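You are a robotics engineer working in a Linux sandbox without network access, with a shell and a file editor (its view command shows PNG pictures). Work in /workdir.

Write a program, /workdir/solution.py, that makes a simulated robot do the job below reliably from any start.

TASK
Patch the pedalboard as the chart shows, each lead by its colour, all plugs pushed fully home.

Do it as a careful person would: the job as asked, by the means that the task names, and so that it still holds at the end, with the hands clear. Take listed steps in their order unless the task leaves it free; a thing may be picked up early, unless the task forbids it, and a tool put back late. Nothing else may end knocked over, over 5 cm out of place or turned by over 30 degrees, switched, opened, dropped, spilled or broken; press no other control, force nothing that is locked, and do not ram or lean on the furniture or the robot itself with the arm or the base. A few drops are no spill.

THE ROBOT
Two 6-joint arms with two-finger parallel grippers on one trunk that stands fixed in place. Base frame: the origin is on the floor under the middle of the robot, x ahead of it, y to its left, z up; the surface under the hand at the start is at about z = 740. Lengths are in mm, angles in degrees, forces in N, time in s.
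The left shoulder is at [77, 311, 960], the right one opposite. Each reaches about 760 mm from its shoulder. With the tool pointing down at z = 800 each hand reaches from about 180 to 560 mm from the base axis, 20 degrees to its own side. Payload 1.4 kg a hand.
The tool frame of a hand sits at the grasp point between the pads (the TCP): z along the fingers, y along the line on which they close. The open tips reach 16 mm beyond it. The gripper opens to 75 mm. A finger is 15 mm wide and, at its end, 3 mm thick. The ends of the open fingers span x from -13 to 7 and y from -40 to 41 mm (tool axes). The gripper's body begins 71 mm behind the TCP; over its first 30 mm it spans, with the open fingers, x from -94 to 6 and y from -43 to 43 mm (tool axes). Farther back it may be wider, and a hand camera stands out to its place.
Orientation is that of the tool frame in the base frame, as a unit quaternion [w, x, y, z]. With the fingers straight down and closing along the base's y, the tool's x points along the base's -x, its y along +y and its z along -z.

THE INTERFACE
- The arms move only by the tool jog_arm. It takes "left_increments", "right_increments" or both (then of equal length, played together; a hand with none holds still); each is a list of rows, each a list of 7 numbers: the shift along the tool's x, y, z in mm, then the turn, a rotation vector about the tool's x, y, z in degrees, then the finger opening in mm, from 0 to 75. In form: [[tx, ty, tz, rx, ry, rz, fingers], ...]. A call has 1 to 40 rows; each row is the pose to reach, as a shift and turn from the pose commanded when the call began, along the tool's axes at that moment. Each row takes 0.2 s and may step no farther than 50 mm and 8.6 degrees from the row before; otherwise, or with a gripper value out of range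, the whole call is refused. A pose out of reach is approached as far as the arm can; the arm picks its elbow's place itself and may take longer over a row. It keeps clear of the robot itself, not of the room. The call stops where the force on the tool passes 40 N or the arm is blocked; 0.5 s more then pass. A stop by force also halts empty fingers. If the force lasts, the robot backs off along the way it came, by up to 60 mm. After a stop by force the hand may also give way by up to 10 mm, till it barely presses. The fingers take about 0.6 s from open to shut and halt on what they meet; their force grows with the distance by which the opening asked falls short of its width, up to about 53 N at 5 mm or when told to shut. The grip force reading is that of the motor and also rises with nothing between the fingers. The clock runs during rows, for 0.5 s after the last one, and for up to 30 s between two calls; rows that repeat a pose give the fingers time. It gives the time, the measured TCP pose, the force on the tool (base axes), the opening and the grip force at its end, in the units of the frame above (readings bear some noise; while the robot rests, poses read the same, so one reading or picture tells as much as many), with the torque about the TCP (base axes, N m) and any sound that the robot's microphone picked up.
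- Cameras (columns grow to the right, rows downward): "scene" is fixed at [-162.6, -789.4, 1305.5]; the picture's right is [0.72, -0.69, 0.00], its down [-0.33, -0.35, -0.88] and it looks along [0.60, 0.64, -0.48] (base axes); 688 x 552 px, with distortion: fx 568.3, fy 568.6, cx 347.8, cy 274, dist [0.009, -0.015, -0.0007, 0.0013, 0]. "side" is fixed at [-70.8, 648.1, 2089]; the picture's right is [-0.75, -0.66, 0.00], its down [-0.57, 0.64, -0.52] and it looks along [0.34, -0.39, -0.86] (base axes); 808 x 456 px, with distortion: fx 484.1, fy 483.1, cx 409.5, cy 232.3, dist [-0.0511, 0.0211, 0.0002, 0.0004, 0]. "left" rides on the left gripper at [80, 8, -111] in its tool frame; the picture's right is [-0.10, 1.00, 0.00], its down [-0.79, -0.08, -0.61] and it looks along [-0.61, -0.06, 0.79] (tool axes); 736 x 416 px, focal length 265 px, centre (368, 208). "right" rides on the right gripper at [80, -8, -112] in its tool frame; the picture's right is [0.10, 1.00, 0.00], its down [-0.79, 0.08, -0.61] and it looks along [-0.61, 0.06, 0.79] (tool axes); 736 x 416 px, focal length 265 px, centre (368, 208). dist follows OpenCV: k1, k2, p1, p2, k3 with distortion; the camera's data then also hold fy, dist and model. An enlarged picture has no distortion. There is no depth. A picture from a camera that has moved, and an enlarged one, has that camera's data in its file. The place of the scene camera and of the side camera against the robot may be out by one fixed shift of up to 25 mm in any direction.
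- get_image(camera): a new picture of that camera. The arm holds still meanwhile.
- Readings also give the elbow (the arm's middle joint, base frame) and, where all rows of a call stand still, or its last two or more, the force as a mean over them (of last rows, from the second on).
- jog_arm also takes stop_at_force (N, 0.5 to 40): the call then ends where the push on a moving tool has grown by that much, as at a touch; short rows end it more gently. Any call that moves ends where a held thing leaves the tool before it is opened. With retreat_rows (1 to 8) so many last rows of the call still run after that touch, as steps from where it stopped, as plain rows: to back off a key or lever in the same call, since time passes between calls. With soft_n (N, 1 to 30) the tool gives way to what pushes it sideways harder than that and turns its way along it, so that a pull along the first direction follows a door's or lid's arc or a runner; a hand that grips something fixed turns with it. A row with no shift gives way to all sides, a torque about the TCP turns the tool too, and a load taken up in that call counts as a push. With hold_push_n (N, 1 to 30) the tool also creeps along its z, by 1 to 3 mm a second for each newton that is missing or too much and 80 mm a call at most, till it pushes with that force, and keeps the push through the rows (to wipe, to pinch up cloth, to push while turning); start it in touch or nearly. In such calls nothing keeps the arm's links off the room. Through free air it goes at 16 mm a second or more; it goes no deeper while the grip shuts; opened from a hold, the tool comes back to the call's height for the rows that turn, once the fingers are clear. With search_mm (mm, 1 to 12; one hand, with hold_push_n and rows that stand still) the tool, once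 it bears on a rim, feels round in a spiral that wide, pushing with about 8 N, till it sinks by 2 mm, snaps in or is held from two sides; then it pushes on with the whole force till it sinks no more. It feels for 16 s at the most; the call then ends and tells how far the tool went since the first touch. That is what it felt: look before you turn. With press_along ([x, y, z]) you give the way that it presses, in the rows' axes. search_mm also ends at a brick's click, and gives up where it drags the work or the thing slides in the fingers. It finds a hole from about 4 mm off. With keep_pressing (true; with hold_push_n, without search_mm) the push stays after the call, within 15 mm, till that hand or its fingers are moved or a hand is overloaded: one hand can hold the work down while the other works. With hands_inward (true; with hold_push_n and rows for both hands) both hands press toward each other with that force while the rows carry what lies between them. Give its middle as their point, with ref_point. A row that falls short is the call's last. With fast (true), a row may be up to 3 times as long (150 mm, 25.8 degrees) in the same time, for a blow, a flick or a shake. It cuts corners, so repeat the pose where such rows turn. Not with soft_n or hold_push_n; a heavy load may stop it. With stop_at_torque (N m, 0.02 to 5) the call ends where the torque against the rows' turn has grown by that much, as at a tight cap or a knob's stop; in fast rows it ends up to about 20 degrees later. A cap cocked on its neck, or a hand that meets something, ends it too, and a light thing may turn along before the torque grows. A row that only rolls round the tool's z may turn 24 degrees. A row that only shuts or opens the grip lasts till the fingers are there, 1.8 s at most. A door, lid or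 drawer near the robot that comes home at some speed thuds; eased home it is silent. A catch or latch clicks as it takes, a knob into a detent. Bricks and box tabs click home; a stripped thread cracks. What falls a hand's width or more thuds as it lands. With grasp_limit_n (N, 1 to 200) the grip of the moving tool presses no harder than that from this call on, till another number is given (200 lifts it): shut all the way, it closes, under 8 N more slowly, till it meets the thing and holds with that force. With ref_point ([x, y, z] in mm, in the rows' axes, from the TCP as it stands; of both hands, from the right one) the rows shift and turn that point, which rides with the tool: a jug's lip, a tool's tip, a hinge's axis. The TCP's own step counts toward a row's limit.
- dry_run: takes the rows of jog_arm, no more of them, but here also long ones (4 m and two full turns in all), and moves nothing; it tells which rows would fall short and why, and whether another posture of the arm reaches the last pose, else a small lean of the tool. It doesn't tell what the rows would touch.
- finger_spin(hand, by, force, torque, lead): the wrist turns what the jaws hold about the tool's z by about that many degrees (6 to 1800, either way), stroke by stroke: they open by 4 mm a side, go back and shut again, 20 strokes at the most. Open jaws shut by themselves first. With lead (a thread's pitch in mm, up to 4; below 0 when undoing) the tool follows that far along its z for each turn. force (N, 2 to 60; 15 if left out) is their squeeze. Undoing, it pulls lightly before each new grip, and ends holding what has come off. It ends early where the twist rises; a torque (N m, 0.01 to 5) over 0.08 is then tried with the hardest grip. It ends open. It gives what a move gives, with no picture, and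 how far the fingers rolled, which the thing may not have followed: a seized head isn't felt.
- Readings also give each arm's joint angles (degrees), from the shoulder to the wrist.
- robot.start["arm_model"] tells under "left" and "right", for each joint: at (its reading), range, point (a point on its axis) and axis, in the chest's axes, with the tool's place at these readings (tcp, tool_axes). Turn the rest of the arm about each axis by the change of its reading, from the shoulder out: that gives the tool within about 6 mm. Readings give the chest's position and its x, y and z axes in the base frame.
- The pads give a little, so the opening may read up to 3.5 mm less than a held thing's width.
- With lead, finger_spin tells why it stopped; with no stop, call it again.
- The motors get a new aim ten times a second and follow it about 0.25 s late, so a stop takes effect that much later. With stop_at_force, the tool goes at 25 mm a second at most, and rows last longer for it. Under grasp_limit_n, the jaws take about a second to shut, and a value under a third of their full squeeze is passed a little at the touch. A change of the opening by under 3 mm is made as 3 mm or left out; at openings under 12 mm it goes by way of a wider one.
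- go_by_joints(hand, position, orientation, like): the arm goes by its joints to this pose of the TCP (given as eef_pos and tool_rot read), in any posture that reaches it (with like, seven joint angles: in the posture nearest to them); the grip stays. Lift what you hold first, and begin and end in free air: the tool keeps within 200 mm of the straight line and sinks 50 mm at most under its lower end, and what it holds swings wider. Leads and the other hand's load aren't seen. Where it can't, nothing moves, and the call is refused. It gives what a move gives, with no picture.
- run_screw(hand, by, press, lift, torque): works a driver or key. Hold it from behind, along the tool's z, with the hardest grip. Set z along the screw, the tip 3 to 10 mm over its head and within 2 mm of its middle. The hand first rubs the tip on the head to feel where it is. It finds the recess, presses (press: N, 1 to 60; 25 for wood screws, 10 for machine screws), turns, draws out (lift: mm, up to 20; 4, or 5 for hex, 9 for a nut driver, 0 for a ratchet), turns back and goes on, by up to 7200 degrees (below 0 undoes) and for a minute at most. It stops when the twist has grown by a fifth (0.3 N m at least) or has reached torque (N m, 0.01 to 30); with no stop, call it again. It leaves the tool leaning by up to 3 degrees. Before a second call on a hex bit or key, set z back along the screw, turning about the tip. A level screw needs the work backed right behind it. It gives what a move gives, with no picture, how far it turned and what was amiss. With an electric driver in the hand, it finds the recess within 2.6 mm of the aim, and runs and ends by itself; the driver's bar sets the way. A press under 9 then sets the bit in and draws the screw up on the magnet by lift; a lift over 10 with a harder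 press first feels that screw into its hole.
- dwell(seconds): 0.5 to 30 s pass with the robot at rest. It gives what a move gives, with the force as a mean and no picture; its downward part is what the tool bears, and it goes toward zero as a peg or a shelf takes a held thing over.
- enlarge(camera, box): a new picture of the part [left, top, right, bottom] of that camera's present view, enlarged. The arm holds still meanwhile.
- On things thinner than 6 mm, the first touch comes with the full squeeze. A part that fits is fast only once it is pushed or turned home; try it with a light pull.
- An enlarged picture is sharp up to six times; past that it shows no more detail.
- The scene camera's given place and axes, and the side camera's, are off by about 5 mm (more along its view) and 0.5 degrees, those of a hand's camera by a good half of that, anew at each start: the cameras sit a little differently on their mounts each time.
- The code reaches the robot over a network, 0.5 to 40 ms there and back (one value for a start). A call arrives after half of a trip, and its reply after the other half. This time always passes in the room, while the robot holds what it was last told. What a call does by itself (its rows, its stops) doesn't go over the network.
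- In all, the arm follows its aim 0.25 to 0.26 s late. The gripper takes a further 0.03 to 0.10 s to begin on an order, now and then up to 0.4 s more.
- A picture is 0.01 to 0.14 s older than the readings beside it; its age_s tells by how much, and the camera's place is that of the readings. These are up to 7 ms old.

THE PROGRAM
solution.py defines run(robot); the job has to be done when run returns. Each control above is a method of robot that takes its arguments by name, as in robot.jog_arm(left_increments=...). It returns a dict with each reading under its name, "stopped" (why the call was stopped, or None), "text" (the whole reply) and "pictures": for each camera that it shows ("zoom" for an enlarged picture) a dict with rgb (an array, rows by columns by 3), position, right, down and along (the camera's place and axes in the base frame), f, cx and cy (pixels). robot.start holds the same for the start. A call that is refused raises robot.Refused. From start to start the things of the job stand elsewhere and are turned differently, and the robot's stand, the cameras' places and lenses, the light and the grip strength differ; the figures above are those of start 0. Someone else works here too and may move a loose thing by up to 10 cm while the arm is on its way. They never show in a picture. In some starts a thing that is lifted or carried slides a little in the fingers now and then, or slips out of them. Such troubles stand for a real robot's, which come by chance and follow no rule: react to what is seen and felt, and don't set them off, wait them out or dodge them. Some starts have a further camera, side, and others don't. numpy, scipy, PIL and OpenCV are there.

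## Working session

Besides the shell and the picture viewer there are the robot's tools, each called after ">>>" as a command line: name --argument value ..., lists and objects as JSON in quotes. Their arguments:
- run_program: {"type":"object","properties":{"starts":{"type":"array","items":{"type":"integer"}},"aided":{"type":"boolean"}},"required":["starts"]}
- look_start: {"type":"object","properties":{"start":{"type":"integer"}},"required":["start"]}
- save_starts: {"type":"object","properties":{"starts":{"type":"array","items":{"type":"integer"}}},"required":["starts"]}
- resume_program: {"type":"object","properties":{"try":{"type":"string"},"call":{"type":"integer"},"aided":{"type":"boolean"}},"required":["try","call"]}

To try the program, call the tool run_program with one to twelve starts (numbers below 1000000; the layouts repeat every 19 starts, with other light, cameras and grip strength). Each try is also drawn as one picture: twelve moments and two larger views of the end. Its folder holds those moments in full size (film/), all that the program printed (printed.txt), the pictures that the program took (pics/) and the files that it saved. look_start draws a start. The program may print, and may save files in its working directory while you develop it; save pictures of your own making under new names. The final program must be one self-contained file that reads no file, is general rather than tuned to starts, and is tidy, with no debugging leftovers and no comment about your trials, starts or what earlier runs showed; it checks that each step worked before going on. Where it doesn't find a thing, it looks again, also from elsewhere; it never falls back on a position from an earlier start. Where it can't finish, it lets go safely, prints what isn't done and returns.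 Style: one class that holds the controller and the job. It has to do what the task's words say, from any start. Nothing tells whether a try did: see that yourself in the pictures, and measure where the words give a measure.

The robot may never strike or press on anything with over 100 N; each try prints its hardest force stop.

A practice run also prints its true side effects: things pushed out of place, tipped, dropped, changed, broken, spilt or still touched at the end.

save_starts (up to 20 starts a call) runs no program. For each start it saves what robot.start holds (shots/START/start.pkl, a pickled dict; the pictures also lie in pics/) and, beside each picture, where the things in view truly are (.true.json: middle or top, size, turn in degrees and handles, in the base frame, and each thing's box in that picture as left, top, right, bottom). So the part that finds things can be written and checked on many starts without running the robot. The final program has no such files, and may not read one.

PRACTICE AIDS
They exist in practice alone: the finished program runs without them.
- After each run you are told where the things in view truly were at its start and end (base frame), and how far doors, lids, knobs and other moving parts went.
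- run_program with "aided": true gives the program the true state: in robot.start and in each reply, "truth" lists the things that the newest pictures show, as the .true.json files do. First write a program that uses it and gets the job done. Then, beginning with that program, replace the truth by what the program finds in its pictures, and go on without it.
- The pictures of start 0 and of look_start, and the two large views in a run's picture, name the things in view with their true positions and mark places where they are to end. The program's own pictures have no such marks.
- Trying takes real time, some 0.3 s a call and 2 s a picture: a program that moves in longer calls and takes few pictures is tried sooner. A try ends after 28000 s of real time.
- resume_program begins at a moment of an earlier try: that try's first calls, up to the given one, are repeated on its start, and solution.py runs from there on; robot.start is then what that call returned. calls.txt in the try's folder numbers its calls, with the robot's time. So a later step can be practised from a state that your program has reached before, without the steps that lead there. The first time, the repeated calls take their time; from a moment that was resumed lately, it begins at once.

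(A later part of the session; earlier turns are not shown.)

```bash
cd /workdir && diff keep/v2.py solution.py | head -200; cat tmp/ver.py
```

```text
1388,1389c1388
<         colour, side, start = arm.held.colour, SIDE[arm.hand], self.held_plug(arm)
<         options = []
---
>         colour, side, options = arm.held.colour, SIDE[arm.hand], []
1404c1403
<             poses = self.laying_path(arm, start, touch, way)
---
>             poses = self.laying_path(arm, touch, way)
1414,1420c1413,1415
<     def laying_path(self, arm, start, touch, way):
<         """Poses that raise the lead till it hangs free, touch its other plug down, and lay the cable along a way."""
<         top = self.nearest_holding(arm, touch + 95 * way + 348 * UP, way)
<         if top is None:
<             return None
<         boot = -unit((top[1] @ arm.held.way) * [1, 1, 0])
<         poses = []
---
>     def hoisting_path(self, arm, touch, way):
>         """Poses, or None for those out of reach, that raise the lead till its other plug hangs over a spot, 95 mm behind this one."""
>         start, poses = self.held_plug(arm), []
1424c1419,1426
<         poses.append(self.nearest_holding(arm, touch - 95 * boot + 348 * UP, -boot))
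---
>         return poses + [self.nearest_holding(arm, touch + 95 * way + 348 * UP, way)]
> 
>     def laying_path(self, arm, touch, way):
>         """Poses that hoist the lead, touch its other plug down, and lay the cable along a way."""
>         top = self.nearest_holding(arm, touch + 95 * way + 348 * UP, way)
>         if top is None:
>             return None
>         poses = self.hoisting_path(arm, touch, unit((top[1] @ arm.held.way) * [1, 1, 0]))
1433a1436,1458
>     def trail_lead(self, arm, jack, other):
>         """Keeps a lead's other plug from being pushed under a patched lead when the held one is taken to its jack.
> 
>         The lead is hoisted, and lowered toward the jack so that the other plug lands in the open and trails behind.
>         """
>         colour, goal, options = arm.held.colour, self.from_board(JACKS[jack] + [-25 - TIP, 0, 55]), []
>         if np.linalg.norm((other.place - goal)[:2]) > 220 or not self.crowding(np.linspace(other.place, goal, 8), colour):
>             return
>         for side, yaw in product((-1, 1), range(65, 126, 15)):
>             out = toward(self.state[-1] + side * yaw)
>             touch = np.r_[goal[:2], TABLE + RADIUS] + 300 * out
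>             if self.in_the_open(touch - 60 * out, out) and touch[0] > 250:
>                 cost = 100 * self.crowding(self.footprint(touch, out, range(-110, 11, 10), (0, 15, 30)), colour) + abs(yaw - 95) / 15
>                 options.append((cost + 2 * (side * (JACKS[sum(self.chart[colour]) - jack, 1] - JACKS[jack, 1]) < 0), touch))
>         for touch, in cheapest(options):
>             poses, top = self.hoisting_path(arm, touch, self.inward()), touch + 95 * self.inward()
>             poses += [self.nearest_holding(arm, np.r_[(top + share * (goal - top))[:2], TABLE + height], self.inward())
>                       for share, height in ((0.35, 305), (0.65, 240), (0.88, 165), (1, 102))]
>             if all(poses) and self.through(arm, poses):
>                 self.carry(arm, poses, 18)
>                 self.last_seen[colour] = [touch + 0.2 * (goal - touch)]
>                 return
> 
1629,1632d1653
<         colour = arm.held.colour
<         self.lying[colour][:] = 0
<         self.last_seen[colour] = [self.from_board([-170, JACKS[sum(self.chart[colour]) - jack, 1] * 2 - JACKS[jack, 1], 0]),
<                                   arm.held.origin.place]
1833a1855,1860
>                     beyond = 2 * JACKS[sum(self.chart[plug.colour]) - jack, 1] - JACKS[jack, 1]
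>                     self.lying[plug.colour][:] = 0
>                     self.last_seen[plug.colour] = [self.from_board([-170, beyond, 0]), plug.place]
>                     for other in plugs:
>                         if other is not plug:
>                             self.trail_lead(arm, jack, other)
import sys,numpy as np
for line in sys.stdin:
    if not line.strip(): continue
    s,*v=line.split(); P=np.array(v,float).reshape(8,2); col='rryyggbb'
    o=np.argsort(-P[:,1]); P=P[o]; order=''.join(col[i] for i in o)
    c=P.mean(0); u=np.linalg.svd(P-c)[2][0]; u*=np.sign(u[1]); n=np.array([u[1],-u[0]])
    print(s,order=='rbrygbyg',((P-c)@u).round(),((P-c)@n).round(1))
```

```bash
cd /workdir && cp solution.py keep/v3.py && rm -rf keep/src_v3 && cp -r src keep/src_v3 && sed -n 1,420p solution.py
```

```text
"""Patches a pedalboard as its chart shows, with two soft arms that are guided by their hand cameras."""
from collections import Counter
from itertools import chain, islice, product
from types import SimpleNamespace as Record

import cv2
import numpy as np
from scipy.spatial.transform import Rotation

HANDS = ("left", "right")
SIDE = {"left": 1, "right": -1}
JOINTS = [0, 1, 3, 4, 5, 6]  # the entries of a joint reading that move
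UP = np.array([0.0, 0.0, 1.0])
TABLE = 740.0


# ---------------------------------------------------------------- geometry

def unit(v):
    return v / (np.linalg.norm(v, axis=-1, keepdims=True) + 1e-12)


def turn(vector):
    """Rotation matrix of a rotation vector in degrees."""
    return cv2.Rodrigues(np.radians(np.asarray(vector, float)))[0]


def turn_of(matrix):
    return np.degrees(Rotation.from_matrix(matrix).as_rotvec())


def wrap(angle):
    return (angle + 180.0) % 360.0 - 180.0


def heading(v):
    return np.degrees(np.arctan2(v[1], v[0]))


def toward(yaw):
    return np.array([np.cos(np.radians(yaw)), np.sin(np.radians(yaw)), 0.0])


def tool_axes(yaw, lean, bank=0.0):
    """A tool that points down, leans its fingers toward yaw, and has its camera behind them."""
    return turn([0, 0, yaw]) @ turn([bank, 0, 0]) @ turn([0, -lean, 0]) @ np.diag([-1.0, 1.0, -1.0])


def yaw_of(axes):
    return heading(axes[:, 1]) - 90


def slope_of(way):
    return np.degrees(np.arcsin(np.clip(way[2], -1, 1)))


def cheapest(options):
    """Options that begin with their cost, in the order of that and without it."""
    return [option[1:] for option in sorted(options, key=lambda option: option[0])]


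def forward(arm, q, jacobian=False):
    """Place and axes of the tool at joint angles q; on request also their change per degree."""
    axes, shift, lines, points = np.eye(3), np.zeros(3), [], []
    for axis, point, angle in zip(arm.axes, arm.points, q - arm.zero):
        lines.append(axes @ axis)
        points.append(axes @ point + shift)
        step = turn(axis * angle)
        shift = shift + axes @ (point - step @ point)
        axes = axes @ step
    place, axes = axes @ arm.tcp + shift, axes @ arm.tool
    if not jacobian:
        return place, axes
    lines = np.array(lines)
    return place, axes, np.vstack([np.radians(np.cross(lines, place - np.array(points))).T, lines.T])


def inverse(arm, place, axes, margin=0.0):
    """Joint angles, elbow up, that put the tool there and keep a margin to the limits; or None."""
    wrist = place - axes @ arm.wrist - arm.points[0]
    swing = heading(wrist) * arm.axes[0, 2]
    weight = np.array([1, 1, 1, 3, 3, 3.0])
    q = np.array([swing, 25, 90, 50, 90, 0.0])
    q[5] = np.clip(np.sign(arm.axes[5, 2]) * wrap(heading(axes[:, 1]) - 90 - heading(wrist)), -110, 110)
    for _ in range(25):
        now, now_axes, jac = forward(arm, q, True)
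        miss = np.r_[place - now, turn_of(axes @ now_axes.T)]
        if np.abs(miss).max() < 0.01:
            room = np.minimum(q - arm.limits[:, 0], arm.limits[:, 1] - q)
            return q if room.min() >= margin and q[2] >= 25 + margin else None
        jac = jac * weight[:, None]
        step = np.linalg.solve(jac.T @ jac + 0.01 * np.eye(6), jac.T @ (miss * weight))
        q = np.clip(q + step * min(1.0, 25 / np.abs(step).max()), arm.limits[:, 0], arm.limits[:, 1])
    return None


# ---------------------------------------------------------------- cameras

def project(view, points):
    local = (points - view.place) @ view.axes
    return view.f * local[..., :2] / np.maximum(local[..., 2:], 1.0) + view.centre


def rays(view, pixels):
    flat = (np.asarray(pixels, float) - view.centre) / view.f
    return np.concatenate([flat, np.ones(flat.shape[:-1] + (1,))], -1) @ view.axes.T


def on_level(view, pixels, z):
    """Where the rays through these pixels meet the level plane z."""
    ray = rays(view, pixels)
    return view.place + ray * (z - view.place[2]) / np.minimum(ray[..., 2:], -1e-3)


def placed(view, place, axes):
    return Record(**{**vars(view), "place": place, "axes": axes})


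def nudged(view, step, pivot):
    spin = turn(step[:3])
    return placed(view, pivot + spin @ (view.place - pivot) + step[3:6], spin @ view.axes)


def sample(image, pixels):
    grid = pixels.reshape(len(pixels), -1, 2).astype(np.float32)
    found = cv2.remap(image, grid, None, cv2.INTER_LINEAR, borderMode=cv2.BORDER_REPLICATE)
    return found.reshape(pixels.shape[:-1] + image.shape[2:])


def inside(view, pixels, border=3):
    height, width = view.rgb.shape[:2]
    return ((pixels > border) & (pixels < [width - 1 - border, height - 1 - border])).all(-1)


# ---------------------------------------------------------------- edges

def find_edges(view, points, tangents, outward, tints, reach, floor=5.0):
    """Searches across each model edge point for the step where its tint falls off outward.

    Returns the indices of the points that were found, their pixels and the search directions.
    """
    if len(points) == 0:
        return np.zeros(0, int), np.zeros((0, 2)), np.zeros((0, 2))
    at = project(view, points)
    along = unit(project(view, points + 0.2 * tangents) - at)
    across = np.c_[-along[:, 1], along[:, 0]]
    across *= np.sign(((project(view, points + 0.2 * outward) - at) * across).sum(1))[:, None]
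    steps = np.arange(-reach - 1.5, reach + 1.51, 0.5)
    line = at[:, None] + across[:, None] * steps[None, :, None]
    profile = sum(sample(view.rgb, line + along[:, None] * side) for side in (-1, 0, 1)) / 3
    profile = (profile * tints[:, None]).sum(2)
    fall = profile[:, :-2] - profile[:, 2:]
    fall = (fall[:, :-2] + fall[:, 1:-1] + fall[:, 2:]) / 3
    peak = (fall[:, 1:-1] * (1 - 0.5 * (steps[3:-3] / reach) ** 2)).argmax(1) + 1
    before, best, after = (fall[np.arange(len(at)), peak + k] for k in (-1, 0, 1))
    offset = steps[peak + 2] + 0.25 * (before - after) / np.minimum(before - 2 * best + after, -1e-6)
    found = np.flatnonzero((best > floor) & (best >= before) & (best >= after))
    return found, (at + across * offset[:, None])[found], across[found]


def robust_step(residual, start, prior, scale, rounds=4):
    """Minimises outlier-proof pixel residuals plus a Gaussian prior about zero.

    Returns the solution, its information matrix and the residuals.
    """
    x = np.array(start, float)
    for _ in range(rounds):
        miss = residual(x)
        jac = np.array([(residual(x + step) - miss) / 0.01 for step in 0.01 * np.eye(len(x))]).T
        weight = 1 / (1 + (miss / scale) ** 2) / (3 * scale) ** 2
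        information = (jac * weight[:, None]).T @ jac + prior
        x = x - np.linalg.solve(information, jac.T @ (weight * miss) + prior @ x)
    return x, information, residual(x)


def fit_outline(view, outline, tint, spread, start, hidden=None):
    """Fits the parameters of a small thing's outline to its edges, with spread as their prior about zero.

    Returns them, and the share of the outline's points that agree.
    """
    prior, step = np.diag(1 / np.asarray(spread, float) ** 2), np.array(start, float)
    scale = view.f / np.linalg.norm(outline(step)[0].mean(0) - view.place)
    for reach in (2.8, 2.0, 1.2, 0.6, 0.4):
        reach = max(2.0, reach * scale)
        points, tangents, outward = outline(step)
        at = project(view, points)
        seen = np.flatnonzero(inside(view, at) & (True if hidden is None else sample(hidden, at[None])[0] == 0))
        tints = np.tile(unit(np.array(tint, float)), (len(seen), 1))
        found, pixels, normals = find_edges(view, points[seen], tangents[seen], outward[seen], tints, reach, 4.0)
        if len(found) < 12:
            return step, 0.0
        step, _, miss = robust_step(lambda x: ((project(view, outline(x)[0][seen[found]]) - pixels) * normals).sum(1),
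                                    step, prior, max(0.35, reach / 6), 3)
    return step, (np.abs(miss) < max(0.7, 0.2 * scale)).sum() / len(points)


# ---------------------------------------------------------------- the pedalboard
# Its frame: x into the jacks, y to the left, z up from the table.

JACK_NAMES = ("junction guitar", "junction amp", "tuner in", "tuner out",
              "reverb in", "reverb out", "boost in", "boost out")
JACKS = np.array([[-54.3, y + side, 47.0] for y in (150, 50, -50, -150) for side in (20, -20)])
BOXES = [(np.array([-54, y - 39, 29.0]), np.array([54, y + 39, 75.1]), 4.0) for y in (150, 50, -50, -150)]
BOXES += [(np.array([-56, -215, 12.5]), np.array([56, 215, 29.3]), 3.5),
          (np.array([-100, -240, 0.0]), np.array([70, 240, 9.0]), 0.0)]
BARE_SPOTS = [y + side for y in (150, 50, -50, -150) for side in (20, -20)]  # y of places between knobs and switch
PLATE, WORK_BOARD, WOOD, HOLE, DISPLAY, NUT = range(4, 10)
SHADES = np.array([[25, 25, 28], [225, 225, 225], [20, 150, 155], [230, 120, 20], [20, 20, 22],
                   [160, 162, 160], [150, 105, 65], [15, 15, 15], [30, 30, 30], [130, 125, 115]], float)


def cast(origin, directions):
    """For each ray, the box of the board that it meets first (or WOOD) and how far along."""
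    hits = []
    directions = np.where(np.abs(directions) < 1e-9, 1e-9, directions)
    for low, high, radius in BOXES:
        a, b = (low + 0.3 * radius - origin) / directions, (high - 0.3 * radius - origin) / directions
        near, far = np.minimum(a, b).max(1), np.maximum(a, b).min(1)
        hits.append(np.where((near < far) & (near > 0), near, np.inf))
    hits = np.array(hits + [np.full(len(directions), 1e6)])
    return hits.argmin(0), hits.min(0)


def board_outline(eye):
    """Points on the board's edges as seen from eye: place, tangent, outward direction and part."""
    rows, axes = [], np.eye(3)

    def add(points, tangent, outward, part):
        rows.append(np.hstack(np.broadcast_arrays(points, tangent, outward) + (np.full((len(points), 1), part),)))

    for part, (low, high, radius) in enumerate(BOXES):
        for a, b, c in ((0, 1, 2), (1, 2, 0), (2, 0, 1)):
            count = ((12, 10, 5), (12, 40, 0), (16, 44, 0))[max(0, part - 3)][a]
            for sb, sc in ((-1, -1), (-1, 1), (1, -1), (1, 1)) if count else ():
                points = np.zeros((count, 3))
                points[:, a] = np.linspace(low[a] + radius + 3, high[a] - radius - 3, count)
                points[:, b] = high[b] - radius if sb > 0 else low[b] + radius
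                points[:, c] = high[c] - radius if sc > 0 else low[c] + radius
                out = unit(np.cross(axes[a], points[0] - eye))
                out *= np.sign(out[b] * sb + out[c] * sc)
                if part == WORK_BOARD and points[0, 2] > 0:
                    add(points, axes[a], axes[b] * sb if b != 2 else axes[c] * sc, part)
                elif part != WORK_BOARD and min(out[b] * sb, out[c] * sc) > 0.02:
                    add(points + radius * out, axes[a], out, part)
    angles = np.arange(12) * np.pi / 6
    ring = np.c_[0 * angles, np.cos(angles), np.sin(angles)]
    for jack in JACKS if eye[0] < -90 else ():
        add(jack + 3.3 * ring, np.cross(ring, axes[0]), ring, HOLE)
    for side, x in ((-1, -42.7), (1, -14.1)):
        y = 50 + 25.8 * side
        add(np.linspace([-40, y, 75.4], [-17, y, 75.4], 6), axes[0], side * axes[1], DISPLAY)
        add(np.linspace([x, 27, 75.4], [x, 73, 75.4], 8), axes[1], side * axes[0], DISPLAY)
    rows = np.vstack(rows)
    return rows[:, :3], rows[:, 3:6], rows[:, 6:9], rows[:, 9].astype(int)


def board_edges(view, reach, hidden):
    """Matches the visible outline of the board; returns points, pixels, normals and the number sought."""
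    points, tangents, outward, parts = board_outline(view.place)
    at, sight = project(view, points), points - view.place
    distance = np.linalg.norm(sight, axis=1)
    seen = inside(view, at) & (sight @ view.axes[:, 2] > 30) & (sample(hidden, at[None])[0] == 0)
    seen &= (1 - cast(view.place, sight)[1]) * distance < np.where(parts <= PLATE, 6, 1)
    aside = unit(np.cross(sight, tangents))
    aside *= (np.sign((aside * outward).sum(1)) * np.maximum(1.5, 2.5 * distance / view.f))[:, None]
    beyond, within = cast(view.place, sight + aside)[0], cast(view.place, sight - aside)[0]
    seen &= ((parts > WOOD) | (within == parts)) & ((parts > PLATE) | (beyond != parts))
    beyond = np.select([parts == HOLE, parts == DISPLAY, parts == WORK_BOARD], [NUT, 1, WOOD], beyond)
    tints = SHADES[parts] - SHADES[beyond]
    seen &= np.linalg.norm(tints, axis=1) > 75
    tints = unit(tints)
    tints[parts == WORK_BOARD] = [-0.55, 0, 0.83]
    found, pixels, normals = find_edges(view, points[seen], tangents[seen], outward[seen], tints[seen], reach)
    return points[seen][found], pixels, normals, int(seen.sum())


def hsv_of(rgb, blur=0.8):
    smooth = cv2.GaussianBlur(rgb.astype(np.float32), (0, 0), blur) / 255
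    return cv2.split(cv2.cvtColor(smooth, cv2.COLOR_RGB2HSV))


def pedal_masks(rgb):
    """Pixels in the colours of the four pedals, in their order."""
    hue, sat, val = hsv_of(rgb)
    return (val < 0.24, (sat < 0.2) & (val > 0.6), (hue > 160) & (hue < 195) & (sat > 0.47) & (val > 0.22),
            (hue > 12) & (hue < 38) & (sat > 0.72) & (val > 0.35))


def guess_board(view, hidden):
    """The x, y and yaw at which the pedals' tops best cover their colours, and how well (0 to 1)."""
    poses = np.stack(np.meshgrid(np.arange(320, 640, 10), np.arange(-260, 261, 10), np.arange(-40, 41, 5)), -1).reshape(-1, 3)
    cos, sin = np.cos(np.radians(poses[:, 2:])), np.sin(np.radians(poses[:, 2:]))
    score = 0
    for (low, high, _), mask in zip(BOXES, pedal_masks(view.rgb)):
        top = [(x, y, high[2], 1) for x in (-48, 0, 46) for y in (low[1] + 6, high[1] - 6)]
        x, y, z, weight = np.array(top + [(-54, low[1] + 39, z, 1) for z in (36, 52)]
                                   + [(-58, low[1] + 39, 18, -1), (70, low[1] + 39, high[2], -1)]).T
        at = project(view, np.stack(np.broadcast_arrays(poses[:, :1] + x * cos - y * sin, poses[:, 1:2] + x * sin + y * cos,
                                                        z + TABLE), -1))
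        votes = cv2.blur(np.where(hidden > 0, 0, mask).astype(np.float32), (3, 3))
        score = score + (sample(votes, at) * inside(view, at)) @ weight * (0.3 if low[1] > 100 else 1)
    return poses[score.argmax()], score.max() / 26.4


def board_shift(view, hidden, span):
    """The turn of the camera, within span pixels, that lays the model's pedals on their colours."""
    height, width = view.rgb.shape[:2]
    grid = np.stack(np.meshgrid(np.arange(0, width, 2), np.arange(0, height, 2)), -1)
    parts = cast(view.place, rays(view, grid.reshape(-1, 2)))[0].reshape(grid.shape[:2])
    if not (parts < PLATE).any():
        return np.zeros(3)
    score = 0
    for part, mask in enumerate(pedal_masks(view.rgb)):
        votes = np.where(hidden > 0, 0, mask - 0.3)[::2, ::2].astype(np.float32)
        shape = (parts == part) | ((parts == PLATE) & (part == 0))
        score = score + cv2.matchTemplate(np.pad(votes, span // 2), shape.astype(np.float32), cv2.TM_CCORR) \
            * (0.4 if part == 0 else 1)
    shift = (np.array(np.unravel_index(score.argmax(), score.shape))[::-1] - span // 2) * 2
    middle = grid[parts < PLATE].mean(0)
    return np.degrees(np.cross(unit(rays(view, middle + shift)), unit(rays(view, middle))))


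def fit_board(view, pivot, covariance, hidden):
    """Corrects a view (in the board's frame) whose error about pivot has that covariance.

    Returns the correction, its covariance, and how many edge points agree of how many sought.
    """
    prior = np.linalg.inv(covariance)
    distance = np.linalg.norm(pivot - view.place)
    doubt = view.f * np.sqrt(np.trace(covariance[3:, 3:])) / distance + 100 * np.radians(
        np.sqrt(np.trace(covariance[:3, :3])))
    step, information, agree, sought = np.zeros(6), prior, 0, 0
    if doubt > 9:
        spin = board_shift(view, hidden, 2 * int(min(2 * doubt, 90) / 2))
        step = np.r_[spin, view.place - pivot - turn(spin) @ (view.place - pivot)]
    for reach in (12, 9, 6, 4, 2.5, 2.5)[0 if doubt > 9 else 2:]:
        points, pixels, normals, sought = board_edges(nudged(view, step, pivot), reach, hidden)
        if len(points) < 12:
            return step, covariance, 0, sought
        step, information, miss = robust_step(
            lambda x: ((project(nudged(view, x, pivot), points) - pixels) * normals).sum(1),
            step, prior, max(0.45, reach / 6))
        agree = int((np.abs(miss) < max(0.9, 0.35 * view.f / distance)).sum())
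    return step, np.linalg.inv(information), agree, sought


# ---------------------------------------------------------------- the plugs
# A plug is the middle of its coloured barrel (place) and the way its pin points (way).

BOOT, REAR, FRONT, COLLAR, TIP = -24.0, -14.1, 12.8, 17.8, 46.4  # along its axis
RADIUS, FILLET, BOOT_RADIUS = 7.07, 2.0, 4.34
DEPTH = TIP - COLLAR
CATCH = 11.0  # how far a plug stands out at the jack's catch
TINTS = {"red": (1, -0.8, -0.2), "yellow": (0.2, 0.8, -1), "green": (-0.6, 1, -0.4), "blue": (-0.5, -0.5, 1)}


def ramp(values, low, high):
    return np.clip((values - low) / (high - low), 0, 1)


def colour_maps(view):
    """For each lead's colour, and for black, how much each pixel is of it (0 to 1)."""
    hue, sat, val = hsv_of(view.rgb, 0.6)
    wood = hue[(hue > 20) & (hue < 37) & (sat > 0.38) & (sat < 0.7)]
    wood = np.median(wood) if len(wood) > 500 else 30
    vivid, pale = ramp(sat, 0.2, 0.34) * ramp(sat * val, 0.1, 0.18), ramp(sat, 0.08, 0.16) * ramp(val, 0.5, 0.65)
    tests = {"red": (ramp(np.abs(wrap(hue - 1)), 12, 7), vivid),
             "yellow": (ramp(hue - wood, 7, 12) * ramp(hue, 70, 62), ramp(sat, 0.3, 0.44) * ramp(sat * val, 0.24, 0.38)),
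             "green": (ramp(np.abs(hue - 134), 32, 22), vivid),
             "blue": (ramp(np.abs(hue - 220), 22, 14), vivid)}
    maps, highlight = {"black": ramp(val, 0.45, 0.22)}, np.ones((2 * int(view.f / 36) + 1,) * 2, np.uint8)
    for colour, (match, strong) in tests.items():
        maps[colour] = match * np.maximum(strong, pale * cv2.morphologyEx(match * strong, cv2.MORPH_CLOSE, highlight))
    return maps


def other_leads(maps, colour):
    return np.minimum(sum(maps[other] for other in TINTS if other != colour), 1)


def moved(plug, step):
    """A plug shifted by step[:3], with its pin swung and raised by step[3:] degrees."""
    side = unit(np.cross(plug.up, plug.way))
    way = unit(plug.way + np.radians(step[3] * side + step[4] * np.cross(plug.way, side)))
    return Record(**{**vars(plug), "place": plug.place + step[:3], "way": way})


def plug_outline(eye, plug, behind, sides):
    """Points on the rim of the barrel's colour as seen from eye: place, tangent and outward direction."""
    sight = eye - plug.place
    near = sight - plug.way * (sight @ plug.way)
    lift = RADIUS / max(np.linalg.norm(near), 1.5 * RADIUS)
    near = unit(near)
    side = np.cross(plug.way, near)

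    def ring(*degrees):
        angles = np.radians(np.hstack(degrees))[:, None]
        return np.cos(angles) * near + np.sin(angles) * side

    front = ring(np.linspace(-62, 62, 16))
    rear = ring(np.linspace(105, 138, 6), np.linspace(222, 255, 6)) if behind else front
    grazing = sight - (REAR + FILLET) * plug.way - (RADIUS - FILLET) * rear
    slant = np.clip(np.arctan2(np.abs((rear * grazing).sum(1)), np.abs(grazing @ plug.way)), 0, 1.4)[:, None]
    normal = np.cos(slant) * rear - np.sin(slant) * plug.way
    parts = [(FRONT * plug.way + (RADIUS - (0.05 if behind else 0.5)) * front, np.cross(plug.way, front), plug.way),
             ((REAR + FILLET) * plug.way + (RADIUS - FILLET) * rear + FILLET * normal, np.cross(plug.way, rear), normal)]
    if behind:
        boot = ring(np.linspace(-70, 70, 14))
        parts.append((REAR * plug.way + BOOT_RADIUS * boot, np.cross(plug.way, boot), -boot))
    for sign in (-1, 1) if sides else ():
        out = lift * near + sign * np.sqrt(1 - lift ** 2) * side
        parts.append((np.linspace(REAR + 3, FRONT - 1.5, 14)[:, None] * plug.way + RADIUS * out, plug.way, out))
    points, tangents, outward = (np.vstack(column) for column in zip(*(np.broadcast_arrays(*part) for part in parts)))
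    return points + plug.place, tangents, outward


def fit_plug(view, plug, spread, hidden=None, sides=True):
    """Fits a plug to its barrel's edges; spread is the prior of the step for moved(), and share tells how well."""
    behind = unit(view.place - plug.place) @ plug.way < -0.35
    step, share = fit_outline(view, lambda x: plug_outline(view.place, moved(plug, x), behind, sides),
```

>>> run_program --starts '[90,91,92,93,94,95,96,97,98,99]' --aided false

```text
start 90: the program ran to its end; ended at 1639 s after 1881 calls; force stops 0; side effects: none; picture: runs/049_start90/film.png
truly, at the start (base frame, mm): red pedal lead middle [547.0, 594.0, 743.0]; red patch plug middle [437.0, 606.0, 747.0], turned -85.0 degrees; red patch plug middle [440.0, 564.0, 747.0], turned -85.0 degrees; yellow pedal lead middle [653.0, -281.0, 743.0]; yellow patch plug middle [544.0, -305.0, 747.0], turned -67.0 degrees; yellow patch plug middle [561.0, -343.0, 747.0], turned -67.0 degrees; green pedal lead middle [492.0, -426.0, 743.0]; green patch plug middle [394.0, -479.0, 747.0], turned -50.0 degrees; green patch plug middle [421.0, -512.0, 747.0], turned -51.0 degrees; blue pedal lead middle [536.0, 495.0, 743.0]; blue patch plug middle [425.0, 500.0, 747.0], turned -81.0 degrees; blue patch plug middle [431.0, 458.0, 747.0], turned -81.0 degrees
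truly, at the end (base frame, mm): red pedal lead middle [359.0, 160.0, 765.0]; red patch plug middle [465.0, 116.0, 787.0], turned 92.0 degrees; red patch plug middle [461.0, 215.0, 787.0], turned 93.0 degrees; yellow pedal lead middle [370.0, -10.0, 765.0]; yellow patch plug middle [472.0, -84.0, 787.0], turned 92.0 degrees; yellow patch plug middle [466.0, 75.0, 787.0], turned 92.0 degrees; green pedal lead middle [368.0, -56.0, 767.0]; green patch plug middle [473.0, -124.0, 787.0], turned 92.0 degrees; green patch plug middle [468.0, 15.0, 787.0], turned 93.0 degrees; blue pedal lead middle [376.0, 78.0, 763.0]; blue patch plug middle [470.0, -24.0, 787.0], turned 92.0 degrees; blue patch plug middle [463.0, 175.0, 787.0], turned 93.0 degrees
truly, parts that move: teal box back wall turns from 90 (shut) to 0 (open) degrees: -0 at the start, -0 to -0 on the way, -0 at the end; teal box front wall turns from 90 (shut) to 0 (open) degrees: -0 at the start, -0 to -0 on the way, -0 at the end; teal box right side turns from 90 (shut) to 0 (open) degrees: 0 at the start, 0 to 0 on the way, 0 at the end; teal box inner wall turns from 90 (shut) to 0 (open) degrees: 0 at the start, 0 to 0 on the way, 0 at the end; teal box right front ear turns from 90 (shut) to 0 (open) degrees: -0 at the start, -0 to -0 on the way, -0 at the end
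All four leads are patched and their plugs are home.

start 91: the program ran to its end; ended at 1553 s after 1799 calls; force stops 0; side effects: none; picture: runs/049_start91/film.png
truly, at the start (base frame, mm): red pedal lead middle [629.0, 436.0, 743.0]; red patch plug middle [520.0, 459.0, 747.0], turned -91.0 degrees; red patch plug middle [519.0, 417.0, 747.0], turned -91.0 degrees; yellow pedal lead middle [671.0, -521.0, 743.0]; yellow patch plug middle [560.0, -528.0, 747.0], turned -75.0 degrees; yellow patch plug middle [571.0, -569.0, 747.0], turned -75.0 degrees; green pedal lead middle [469.0, -640.0, 743.0]; green patch plug middle [383.0, -570.0, 747.0], turned -118.0 degrees; green patch plug middle [363.0, -607.0, 747.0], turned -119.0 degrees; blue pedal lead middle [480.0, 301.0, 743.0]; blue patch plug middle [394.0, 371.0, 747.0], turned -119.0 degrees; blue patch plug middle [374.0, 335.0, 747.0], turned -119.0 degrees; pedalboard middle [516.0, -152.0, 789.0], turned -87.0 degrees; patching work board middle [501.0, -153.0, 751.0], turned -87.0 degrees
truly, at the end (base frame, mm): red pedal lead middle [353.0, -44.0, 766.0]; red patch plug middle [459.0, -85.0, 787.0], turned 93.0 degrees; red patch plug middle [454.0, 14.0, 787.0], turned 94.0 degrees; yellow pedal lead middle [366.0, -209.0, 764.0]; yellow patch plug middle [470.0, -285.0, 787.0], turned 93.0 degrees; yellow patch plug middle [462.0, -125.0, 787.0], turned 94.0 degrees; green pedal lead middle [367.0, -258.0, 766.0]; green patch plug middle [472.0, -325.0, 787.0], turned 93.0 degrees; green patch plug middle [465.0, -185.0, 787.0], turned 94.0 degrees; blue pedal lead middle [402.0, -129.0, 774.0]; blue patch plug middle [467.0, -225.0, 787.0], turned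 94.0 degrees; blue patch plug middle [456.0, -25.0, 787.0], turned 94.0 degrees
truly, parts that move: teal box back wall turns from 90 (shut) to 0 (open) degrees: -0 at the start, -0 to -0 on the way, -0 at the end; teal box right side turns from 90 (shut) to 0 (open) degrees: 0 at the start, 0 to 0 on the way, 0 at the end; teal box right back ear turns from 90 (shut) to 0 (open) degrees: 0 at the start, 0 to 0 on the way, 0 at the end; teal box inner wall turns from 90 (shut) to 0 (open) degrees: 0 at the start, 0 to 0 on the way, 0 at the end; teal box front wall turns from 90 (shut) to 0 (open) degrees: -0 at the start, -0 to -0 on the way, -0 at the end; teal box right front ear turns from 90 (shut) to 0 (open) degrees: -0 at the start, -0 to -0 on the way, -0 at the end
All four leads are patched and their plugs are home.

start 92: the program ran to its end; ended at 2104 s after 2678 calls; force stops 1, the hardest at 40 N; side effects: none; picture: runs/049_start92/film.png
truly, at the start (base frame, mm): red pedal lead middle [526.0, 573.0, 743.0]; red patch plug middle [415.0, 563.0, 747.0], turned -74.0 degrees; red patch plug middle [427.0, 522.0, 747.0], turned -74.0 degrees; yellow pedal lead middle [406.0, -552.0, 749.0]; yellow patch plug middle [323.0, -479.0, 747.0], turned -121.0 degrees; yellow patch plug middle [302.0, -515.0, 747.0], turned -121.0 degrees; green pedal lead middle [539.0, -515.0, 743.0]; green patch plug middle [431.0, -537.0, 747.0], turned -68.0 degrees; green patch plug middle [446.0, -576.0, 747.0], turned -68.0 degrees; blue pedal lead middle [519.0, 494.0, 743.0]; blue patch plug middle [411.0, 469.0, 747.0], turned -66.0 degrees; blue patch plug middle [428.0, 430.0, 747.0], turned -66.0 degrees; pedalboard middle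 [422.0, -27.0, 789.0], turned -83.0 degrees; patching work board middle [408.0, -29.0, 751.0], turned -83.0 degrees
truly, at the end (base frame, mm): red pedal lead middle [259.0, 73.0, 772.0]; red patch plug middle [350.0, 134.0, 787.0], turned 98.0 degrees; red patch plug middle [362.0, 35.0, 787.0], turned 97.0 degrees; yellow pedal lead middle [275.0, -95.0, 767.0]; yellow patch plug middle [385.0, -164.0, 787.0], turned 96.0 degrees; yellow patch plug middle [366.0, -5.0, 787.0], turned 97.0 degrees; green pedal lead middle [279.0, -135.0, 771.0]; green patch plug middle [390.0, -204.0, 787.0], turned 96.0 degrees; green patch plug middle [373.0, -65.0, 787.0], turned 97.0 degrees; blue pedal lead middle [285.0, -24.0, 773.0]; blue patch plug middle [354.0, 94.0, 787.0], turned -83.0 degrees; blue patch plug middle [378.0, -104.0, 787.0], turned -83.0 degrees
All four leads are patched and their plugs are home.

start 93: the program ran to its end; ended at 1812 s after 2130 calls; force stops 0; side effects: none; picture: runs/049_start93/film.png
truly, at the start (base frame, mm): red pedal lead middle [409.0, 488.0, 744.0]; red patch plug middle [318.0, 502.0, 747.0], turned -113.0 degrees; red patch plug middle [302.0, 463.0, 747.0], turned -113.0 degrees; yellow pedal lead middle [427.0, -462.0, 743.0]; yellow patch plug middle [317.0, -447.0, 747.0], turned -87.0 degrees; yellow patch plug middle [319.0, -488.0, 747.0], turned -87.0 degrees; green pedal lead middle [494.0, -571.0, 743.0]; green patch plug middle [387.0, -543.0, 747.0], turned -94.0 degrees; green patch plug middle [384.0, -585.0, 747.0], turned -94.0 degrees; blue pedal lead middle [574.0, 488.0, 743.0]; blue patch plug middle [464.0, 486.0, 748.0], turned -78.0 degrees; blue patch plug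 middle [472.0, 445.0, 747.0], turned -78.0 degrees; pedalboard middle [459.0, 11.0, 789.0], turned -85.0 degrees; patching work board middle [444.0, 10.0, 751.0], turned -85.0 degrees
truly, at the end (base frame, mm): red pedal lead middle [300.0, 94.0, 790.0]; red patch plug middle [404.0, 76.0, 787.0], turned 95.0 degrees; red patch plug middle [395.0, 176.0, 787.0], turned 96.0 degrees; yellow pedal lead middle [315.0, -51.0, 765.0]; yellow patch plug middle [422.0, -123.0, 787.0], turned 95.0 degrees; yellow patch plug middle [408.0, 36.0, 787.0], turned 96.0 degrees; green pedal lead middle [317.0, -99.0, 767.0]; green patch plug middle [426.0, -163.0, 787.0], turned 95.0 degrees; green patch plug middle [413.0, -24.0, 787.0], turned 96.0 degrees; blue pedal lead middle [317.0, 28.0, 763.0]; blue patch plug middle [417.0, -63.0, 787.0], turned 95.0 degrees; blue patch plug middle [399.0, 136.0, 787.0], turned 96.0 degrees
All four leads are patched and their plugs are home.

start 94: the program ran to its end; ended at 1430 s after 1713 calls; force stops 0; side effects: none; picture: runs/049_start94/film.png
truly, at the start (base frame, mm): red pedal lead middle [426.0, 575.0, 743.0]; red patch plug middle [315.0, 565.0, 747.0], turned -74.0 degrees; red patch plug middle [327.0, 524.0, 747.0], turned -74.0 degrees; yellow pedal lead middle [398.0, -450.0, 743.0]; yellow patch plug middle [287.0, -442.0, 747.0], turned -83.0 degrees; yellow patch plug middle [292.0, -484.0, 747.0], turned -83.0 degrees; green pedal lead middle [507.0, -591.0, 743.0]; green patch plug middle [408.0, -540.0, 747.0], turned -106.0 degrees; green patch plug middle [396.0, -581.0, 747.0], turned -106.0 degrees; blue pedal lead middle [581.0, 477.0, 743.0]; blue patch plug middle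 [485.0, 423.0, 747.0], turned -50.0 degrees; blue patch plug middle [511.0, 391.0, 747.0], turned -50.0 degrees; pedalboard middle [438.0, -47.0, 789.0], turned -84.0 degrees; patching work board middle [423.0, -49.0, 751.0], turned -84.0 degrees
truly, at the end (base frame, mm): red pedal lead middle [270.0, 54.0, 765.0]; red patch plug middle [379.0, 17.0, 787.0], turned 96.0 degrees; red patch plug middle [368.0, 116.0, 787.0], turned 97.0 degrees; yellow pedal lead middle [292.0, -111.0, 765.0]; yellow patch plug middle [399.0, -182.0, 787.0], turned 95.0 degrees; yellow patch plug middle [383.0, -23.0, 787.0], turned 97.0 degrees; green pedal lead middle [295.0, -160.0, 766.0]; green patch plug middle [403.0, -222.0, 787.0], turned 96.0 degrees; green patch plug middle [389.0, -83.0, 787.0], turned 96.0 degrees; blue pedal lead middle [291.0, -33.0, 766.0]; blue patch plug middle [393.0, -122.0, 787.0], turned 95.0 degrees; blue patch plug middle [373.0, 76.0, 787.0], turned 97.0 degrees
truly, parts that move: teal box inner wall turns from 90 (shut) to 0 (open) degrees: 0 at the start, 0 to 0 on the way, 0 at the end; teal box wall top turns from 90 (shut) to 0 (open) degrees: -0 at the start, -0 to -0 on the way, -0 at the end; teal box front wall turns from 90 (shut) to 0 (open) degrees: -0 at the start, -0 to -0 on the way, -0 at the end; teal box right front ear turns from 90 (shut) to 0 (open) degrees: -0 at the start, -0 to -0 on the way, -0 at the end; teal box right side turns from 90 (shut) to 0 (open) degrees: 0 at the start, 0 to 0 on the way, 0 at the end
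All four leads are patched and their plugs are home.

start 95: the program ran to its end; ended at 1454 s after 1729 calls; force stops 0; side effects: none; picture: runs/049_start95/film.png
truly, at the start (base frame, mm): red pedal lead middle [406.0, 579.0, 749.0]; red patch plug middle [305.0, 590.0, 749.0], turned 77.0 degrees; red patch plug middle [299.0, 556.0, 747.0], turned 107.0 degrees; yellow pedal lead middle [434.0, -488.0, 743.0]; yellow patch plug middle [333.0, -442.0, 747.0], turned -104.0 degrees; yellow patch plug middle [323.0, -482.0, 747.0], turned -104.0 degrees; green pedal lead middle [519.0, -590.0, 743.0]; green patch plug middle [419.0, -541.0, 747.0], turned -105.0 degrees; green patch plug middle [408.0, -582.0, 747.0], turned -105.0 degrees; blue pedal lead middle [416.0, 491.0, 743.0]; blue patch plug middle [311.0, 454.0, 747.0], turned -60.0 degrees; blue patch plug middle [332.0, 418.0, 747.0], turned -60.0 degrees
truly, at the end (base frame, mm): red pedal lead middle [302.0, 92.0, 773.0]; red patch plug middle [402.0, 52.0, 787.0], turned -85.0 degrees; red patch plug middle [394.0, 152.0, 787.0], turned -84.0 degrees; yellow pedal lead middle [313.0, -74.0, 765.0]; yellow patch plug middle [419.0, -147.0, 787.0], turned 94.0 degrees; yellow patch plug middle [406.0, 12.0, 787.0], turned 96.0 degrees; green pedal lead middle [315.0, -123.0, 766.0]; green patch plug middle [423.0, -187.0, 787.0], turned 94.0 degrees; green patch plug middle [411.0, -47.0, 787.0], turned 96.0 degrees; blue pedal lead middle [315.0, 11.0, 763.0]; blue patch plug middle [414.0, -87.0, 787.0], turned 94.0 degrees; blue patch plug middle [397.0, 112.0, 787.0], turned 95.0 degrees
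All four leads are patched and their plugs are home.

start 96: the program ran to its end; ended at 1741 s after 2003 calls; force stops 0; side effects: none; picture: runs/049_start96/film.png
truly, at the start (base frame, mm): red pedal lead middle [572.0, 430.0, 745.0]; red patch plug middle [464.0, 465.0, 747.0], turned -98.0 degrees; red patch plug middle [463.0, 422.0, 747.0], turned -98.0 degrees; yellow pedal lead middle [592.0, -513.0, 744.0]; yellow patch plug middle [481.0, -527.0, 747.0], turned -72.0 degrees; yellow patch plug middle [494.0, -568.0, 747.0], turned -72.0 degrees; green pedal lead middle [468.0, -517.0, 743.0]; green patch plug middle [361.0, -545.0, 747.0], turned -65.0 degrees; green patch plug middle [379.0, -583.0, 747.0], turned -65.0 degrees; blue pedal lead middle [566.0, 368.0, 746.0]; blue patch plug middle [459.0, 355.0, 747.0], turned -71.0 degrees; blue patch plug middle [467.0, 312.0, 747.0], turned -69.0 degrees
truly, at the end (base frame, mm): red pedal lead middle [372.0, 56.0, 777.0]; red patch plug middle [471.0, 13.0, 787.0], turned -87.0 degrees; red patch plug middle [467.0, 113.0, 787.0], turned -87.0 degrees; yellow pedal lead middle [376.0, -109.0, 764.0]; yellow patch plug middle [478.0, -187.0, 787.0], turned 92.0 degrees; yellow patch plug middle [472.0, -27.0, 787.0], turned 93.0 degrees; green pedal lead middle [375.0, -158.0, 766.0]; green patch plug middle [480.0, -226.0, 787.0], turned 92.0 degrees; green patch plug middle [474.0, -87.0, 787.0], turned 93.0 degrees; blue pedal lead middle [382.0, -25.0, 768.0]; blue patch plug middle [476.0, -126.0, 787.0], turned 98.0 degrees; blue patch plug middle [468.0, 73.0, 787.0], turned 93.0 degrees
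All four leads are patched and their plugs are home.

start 97: the program ran to its end; ended at 2032 s after 2405 calls; force stops 0; side effects: none; picture: runs/049_start97/film.png
truly, at the start (base frame, mm): red pedal lead middle [378.0, 569.0, 743.0]; red patch plug middle [275.0, 529.0, 747.0], turned -58.0 degrees; red patch plug middle [297.0, 493.0, 747.0], turned -58.0 degrees; yellow pedal lead middle [454.0, -501.0, 743.0]; yellow patch plug middle [364.0, -434.0, 747.0], turned -116.0 degrees; yellow patch plug middle [347.0, -472.0, 747.0], turned -116.0 degrees; green pedal lead middle [520.0, -572.0, 745.0]; green patch plug middle [411.0, -554.0, 747.0], turned -91.0 degrees; green patch plug middle [410.0, -592.0, 747.0], turned -89.0 degrees; blue pedal lead middle [587.0, 494.0, 743.0]; blue patch plug middle [479.0, 468.0, 747.0], turned -66.0 degrees; blue patch plug middle [497.0, 430.0, 747.0], turned -66.0 degrees; pedalboard middle [447.0, -43.0, 789.0], turned -105.0 degrees; patching work board middle [432.0, -39.0, 751.0], turned -105.0 degrees
truly, at the end (base frame, mm): red pedal lead middle [326.0, 113.0, 764.0]; red patch plug middle [414.0, 39.0, 787.0], turned 74.0 degrees; red patch plug middle [440.0, 135.0, 787.0], turned 75.0 degrees; yellow pedal lead middle [287.0, -49.0, 764.0]; yellow patch plug middle [361.0, -154.0, 787.0], turned 74.0 degrees; yellow patch plug middle [403.0, 0.0, 787.0], turned 75.0 degrees; green pedal lead middle [272.0, -94.0, 766.0]; green patch plug middle [351.0, -192.0, 787.0], turned 74.0 degrees; green patch plug middle [387.0, -58.0, 787.0], turned 75.0 degrees; blue pedal lead middle [323.0, 36.0, 772.0]; blue patch plug middle [377.0, -96.0, 787.0], turned 74.0 degrees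; blue patch plug middle [430.0, 97.0, 787.0], turned -105.0 degrees
truly, parts that move: teal box inner wall turns from 90 (shut) to 0 (open) degrees: 0 at the start, 0 to 0 on the way, 0 at the end; teal box front wall turns from 90 (shut) to 0 (open) degrees: -0 at the start, -0 to -0 on the way, -0 at the end; teal box right front ear turns from 90 (shut) to 0 (open) degrees: -0 at the start, -0 to -0 on the way, -0 at the end; teal box right side turns from 90 (shut) to 0 (open) degrees: 0 at the start, 0 to 0 on the way, 0 at the end
All four leads are patched and their plugs are home.

start 98: the program ran to its end; ended at 1595 s after 1887 calls; force stops 0; side effects: none; picture: runs/049_start98/film.png
truly, at the start (base frame, mm): red pedal lead middle [526.0, 519.0, 744.0]; red patch plug middle [422.0, 558.0, 747.0], turned -100.0 degrees; red patch plug middle [415.0, 517.0, 748.0], turned -100.0 degrees; yellow pedal lead middle [600.0, -340.0, 743.0]; yellow patch plug middle [490.0, -355.0, 747.0], turned -71.0 degrees; yellow patch plug middle [503.0, -395.0, 747.0], turned -71.0 degrees; green pedal lead middle [387.0, -512.0, 743.0]; green patch plug middle [286.0, -468.0, 747.0], turned -102.0 degrees; green patch plug middle [276.0, -509.0, 747.0], turned -103.0 degrees; blue pedal lead middle [406.0, 495.0, 743.0]; blue patch plug middle [299.0, 465.0, 747.0], turned -64.0 degrees; blue patch plug middle [318.0, 428.0, 747.0], turned -64.0 degrees; pedalboard middle [478.0, -53.0, 789.0], turned -86.0 degrees; patching work board middle [463.0, -54.0, 751.0], turned -86.0 degrees
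truly, at the end (base frame, mm): red pedal lead middle [316.0, 54.0, 766.0]; red patch plug middle [424.0, 13.0, 787.0], turned 93.0 degrees; red patch plug middle [418.0, 113.0, 787.0], turned 94.0 degrees; yellow pedal lead middle [330.0, -111.0, 768.0]; yellow patch plug middle [436.0, -186.0, 787.0], turned 93.0 degrees; yellow patch plug middle [426.0, -27.0, 787.0], turned 94.0 degrees; green pedal lead middle [331.0, -159.0, 770.0]; green patch plug middle [438.0, -226.0, 787.0], turned 93.0 degrees; green patch plug middle [430.0, -87.0, 787.0], turned 94.0 degrees; blue pedal lead middle [334.0, -34.0, 769.0]; blue patch plug middle [420.0, 73.0, 787.0], turned -86.0 degrees; blue patch plug middle [432.0, -126.0, 787.0], turned -88.0 degrees
truly, parts that move: teal box right side turns from 90 (shut) to 0 (open) degrees: 0 at the start, 0 to 0 on the way, 0 at the end; teal box right back ear turns from 90 (shut) to 0 (open) degrees: 0 at the start, 0 to 0 on the way, 0 at the end; teal box right front ear turns from 90 (shut) to 0 (open) degrees: -0 at the start, -0 to -0 on the way, -0 at the end
All four leads are patched and their plugs are home.

start 99: the program ran to its end; ended at 2141 s after 2523 calls; force stops 0; side effects: none; picture: runs/049_start99/film.png
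truly, at the start (base frame, mm): red pedal lead middle [510.0, 527.0, 743.0]; red patch plug middle [400.0, 544.0, 747.0], turned -88.0 degrees; red patch plug middle [402.0, 502.0, 747.0], turned -88.0 degrees; yellow pedal lead middle [537.0, -414.0, 743.0]; yellow patch plug middle [428.0, -434.0, 747.0], turned -69.0 degrees; yellow patch plug middle [443.0, -473.0, 747.0], turned -69.0 degrees; green pedal lead middle [617.0, -590.0, 743.0]; green patch plug middle [519.0, -536.0, 747.0], turned -108.0 degrees; green patch plug middle [507.0, -576.0, 747.0], turned -108.0 degrees; blue pedal lead middle [631.0, 428.0, 743.0]; blue patch plug middle [526.0, 463.0, 747.0], turned -98.0 degrees; blue patch plug middle [520.0, 422.0, 747.0], turned -98.0 degrees
truly, at the end (base frame, mm): red pedal lead middle [421.0, 114.0, 768.0]; red patch plug middle [525.0, 133.0, 787.0], turned 76.0 degrees; red patch plug middle [499.0, 36.0, 787.0], turned 76.0 degrees; yellow pedal lead middle [393.0, -54.0, 767.0]; yellow patch plug middle [488.0, -3.0, 787.0], turned 76.0 degrees; yellow patch plug middle [447.0, -157.0, 787.0], turned 74.0 degrees; green pedal lead middle [357.0, -99.0, 766.0]; green patch plug middle [436.0, -195.0, 787.0], turned 75.0 degrees; green patch plug middle [473.0, -61.0, 787.0], turned 75.0 degrees; blue pedal lead middle [419.0, 17.0, 771.0]; blue patch plug middle [514.0, 94.0, 787.0], turned 76.0 degrees; blue patch plug middle [462.0, -99.0, 787.0], turned 74.0 degrees
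truly, parts that move: teal box right front ear turns from 90 (shut) to 0 (open) degrees: -0 at the start, -0 to -0 on the way, -0 at the end; teal box right side turns from 90 (shut) to 0 (open) degrees: 0 at the start, 0 to 0 on the way, 0 at the end; teal box right back ear turns from 90 (shut) to 0 (open) degrees: 0 at the start, 0 to 0 on the way, 0 at the end; teal box right lid wing turns from 90 (shut) to 0 (open) degrees: 0 at the start, 0 to 0 on the way, 0 at the end
All four leads are patched and their plugs are home.
```

```bash
cd /workdir && python3 tmp/ver.py <<E
90 465 116 461 215 472 -84 466 75 473 -124 468 15 470 -24 463 175
91 459 -85 454 14 470 -285 462 -125 472 -325 465 -185 467 -225 456 -25
92 350 134 362 35 385 -164 366 -5 390 -204 373 -65 354 94 378 -104
93 404 76 395 176 422 -123 408 36 426 -163 413 -24 417 -63 399 136
94 379 17 368 116 399 -182 383 -23 403 -222 389 -83 393 -122 373 76
95 402 52 394 152 419 -147 406 12 423 -187 411 -47 414 -87 397 112
96 471 13 467 113 478 -187 472 -27 480 -226 474 -87 476 -126 468 73
97 414 39 440 135 361 -154 403 0 351 -192 387 -58 377 -96 430 97
98 424 13 418 113 436 -186 426 -27 438 -226 430 -87 420 73 432 -126
99 525 133 499 36 488 -3 447 -157 436 -195 473 -61 514 94 462 -99
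E
ls runs/049_start96; cat runs/049_start96/printed.txt; grep -n -i "stop" runs/049_start92/calls.txt | grep -i force | head
```

```text
90 True [ 170.  130.   71.   30.  -31.  -70. -130. -170.] [-0.3  0.3  0.2 -0.2 -0.3  0.3  0.2 -0.2]
91 True [ 169.  130.   70.   30.  -30.  -70. -130. -170.] [-0.  -0.1 -0.4  0.5  0.3  0.1 -0.1 -0.2]
92 True [ 170.  130.   70.   30.  -30.  -70. -130. -170.] [ 0.3 -0.5  0.5 -0.2 -0.3  0.1 -0.1  0.2]
93 True [ 170.  130.   70.   30.  -30.  -70. -130. -170.] [-0.1  0.2 -0.2  0.2 -0.3  0.2 -0.2  0.1]
94 True [ 170.  130.   70.   30.  -30.  -69. -130. -170.] [-0.6  0.3  0.3  0.2  0.   0.1 -0.1 -0.2]
95 True [ 170.  130.   70.   30.  -30.  -70. -130. -170.] [ 0.2 -0.2 -0.3  0.3  0.2 -0.2 -0.3  0.3]
96 True [ 170.  130.   70.   30.  -30.  -69. -130. -169.] [ 0.2 -0.3  0.4 -0.1 -0.4  0.1 -0.2  0.3]
97 True [ 170.  130.   70.   30.  -31.  -70. -130. -169.] [-0.1  0.3  0.1 -0.2 -0.3  0.  -0.1  0.3]
98 True [ 170.  130.   70.   30.  -30.  -69. -130. -170.] [ 0.2 -0.2  0.2 -0.2  0.2 -0.2  0.2 -0.1]
99 True [ 170.  130.   70.   29.  -30.  -70. -130. -169.] [ 0.1 -0.4  0.3 -0.2  0.4 -0.3  0.4 -0.4]
calls.txt
film
film.png
pics
printed.txt
solution.py
All four leads are patched and their plugs are home.
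```

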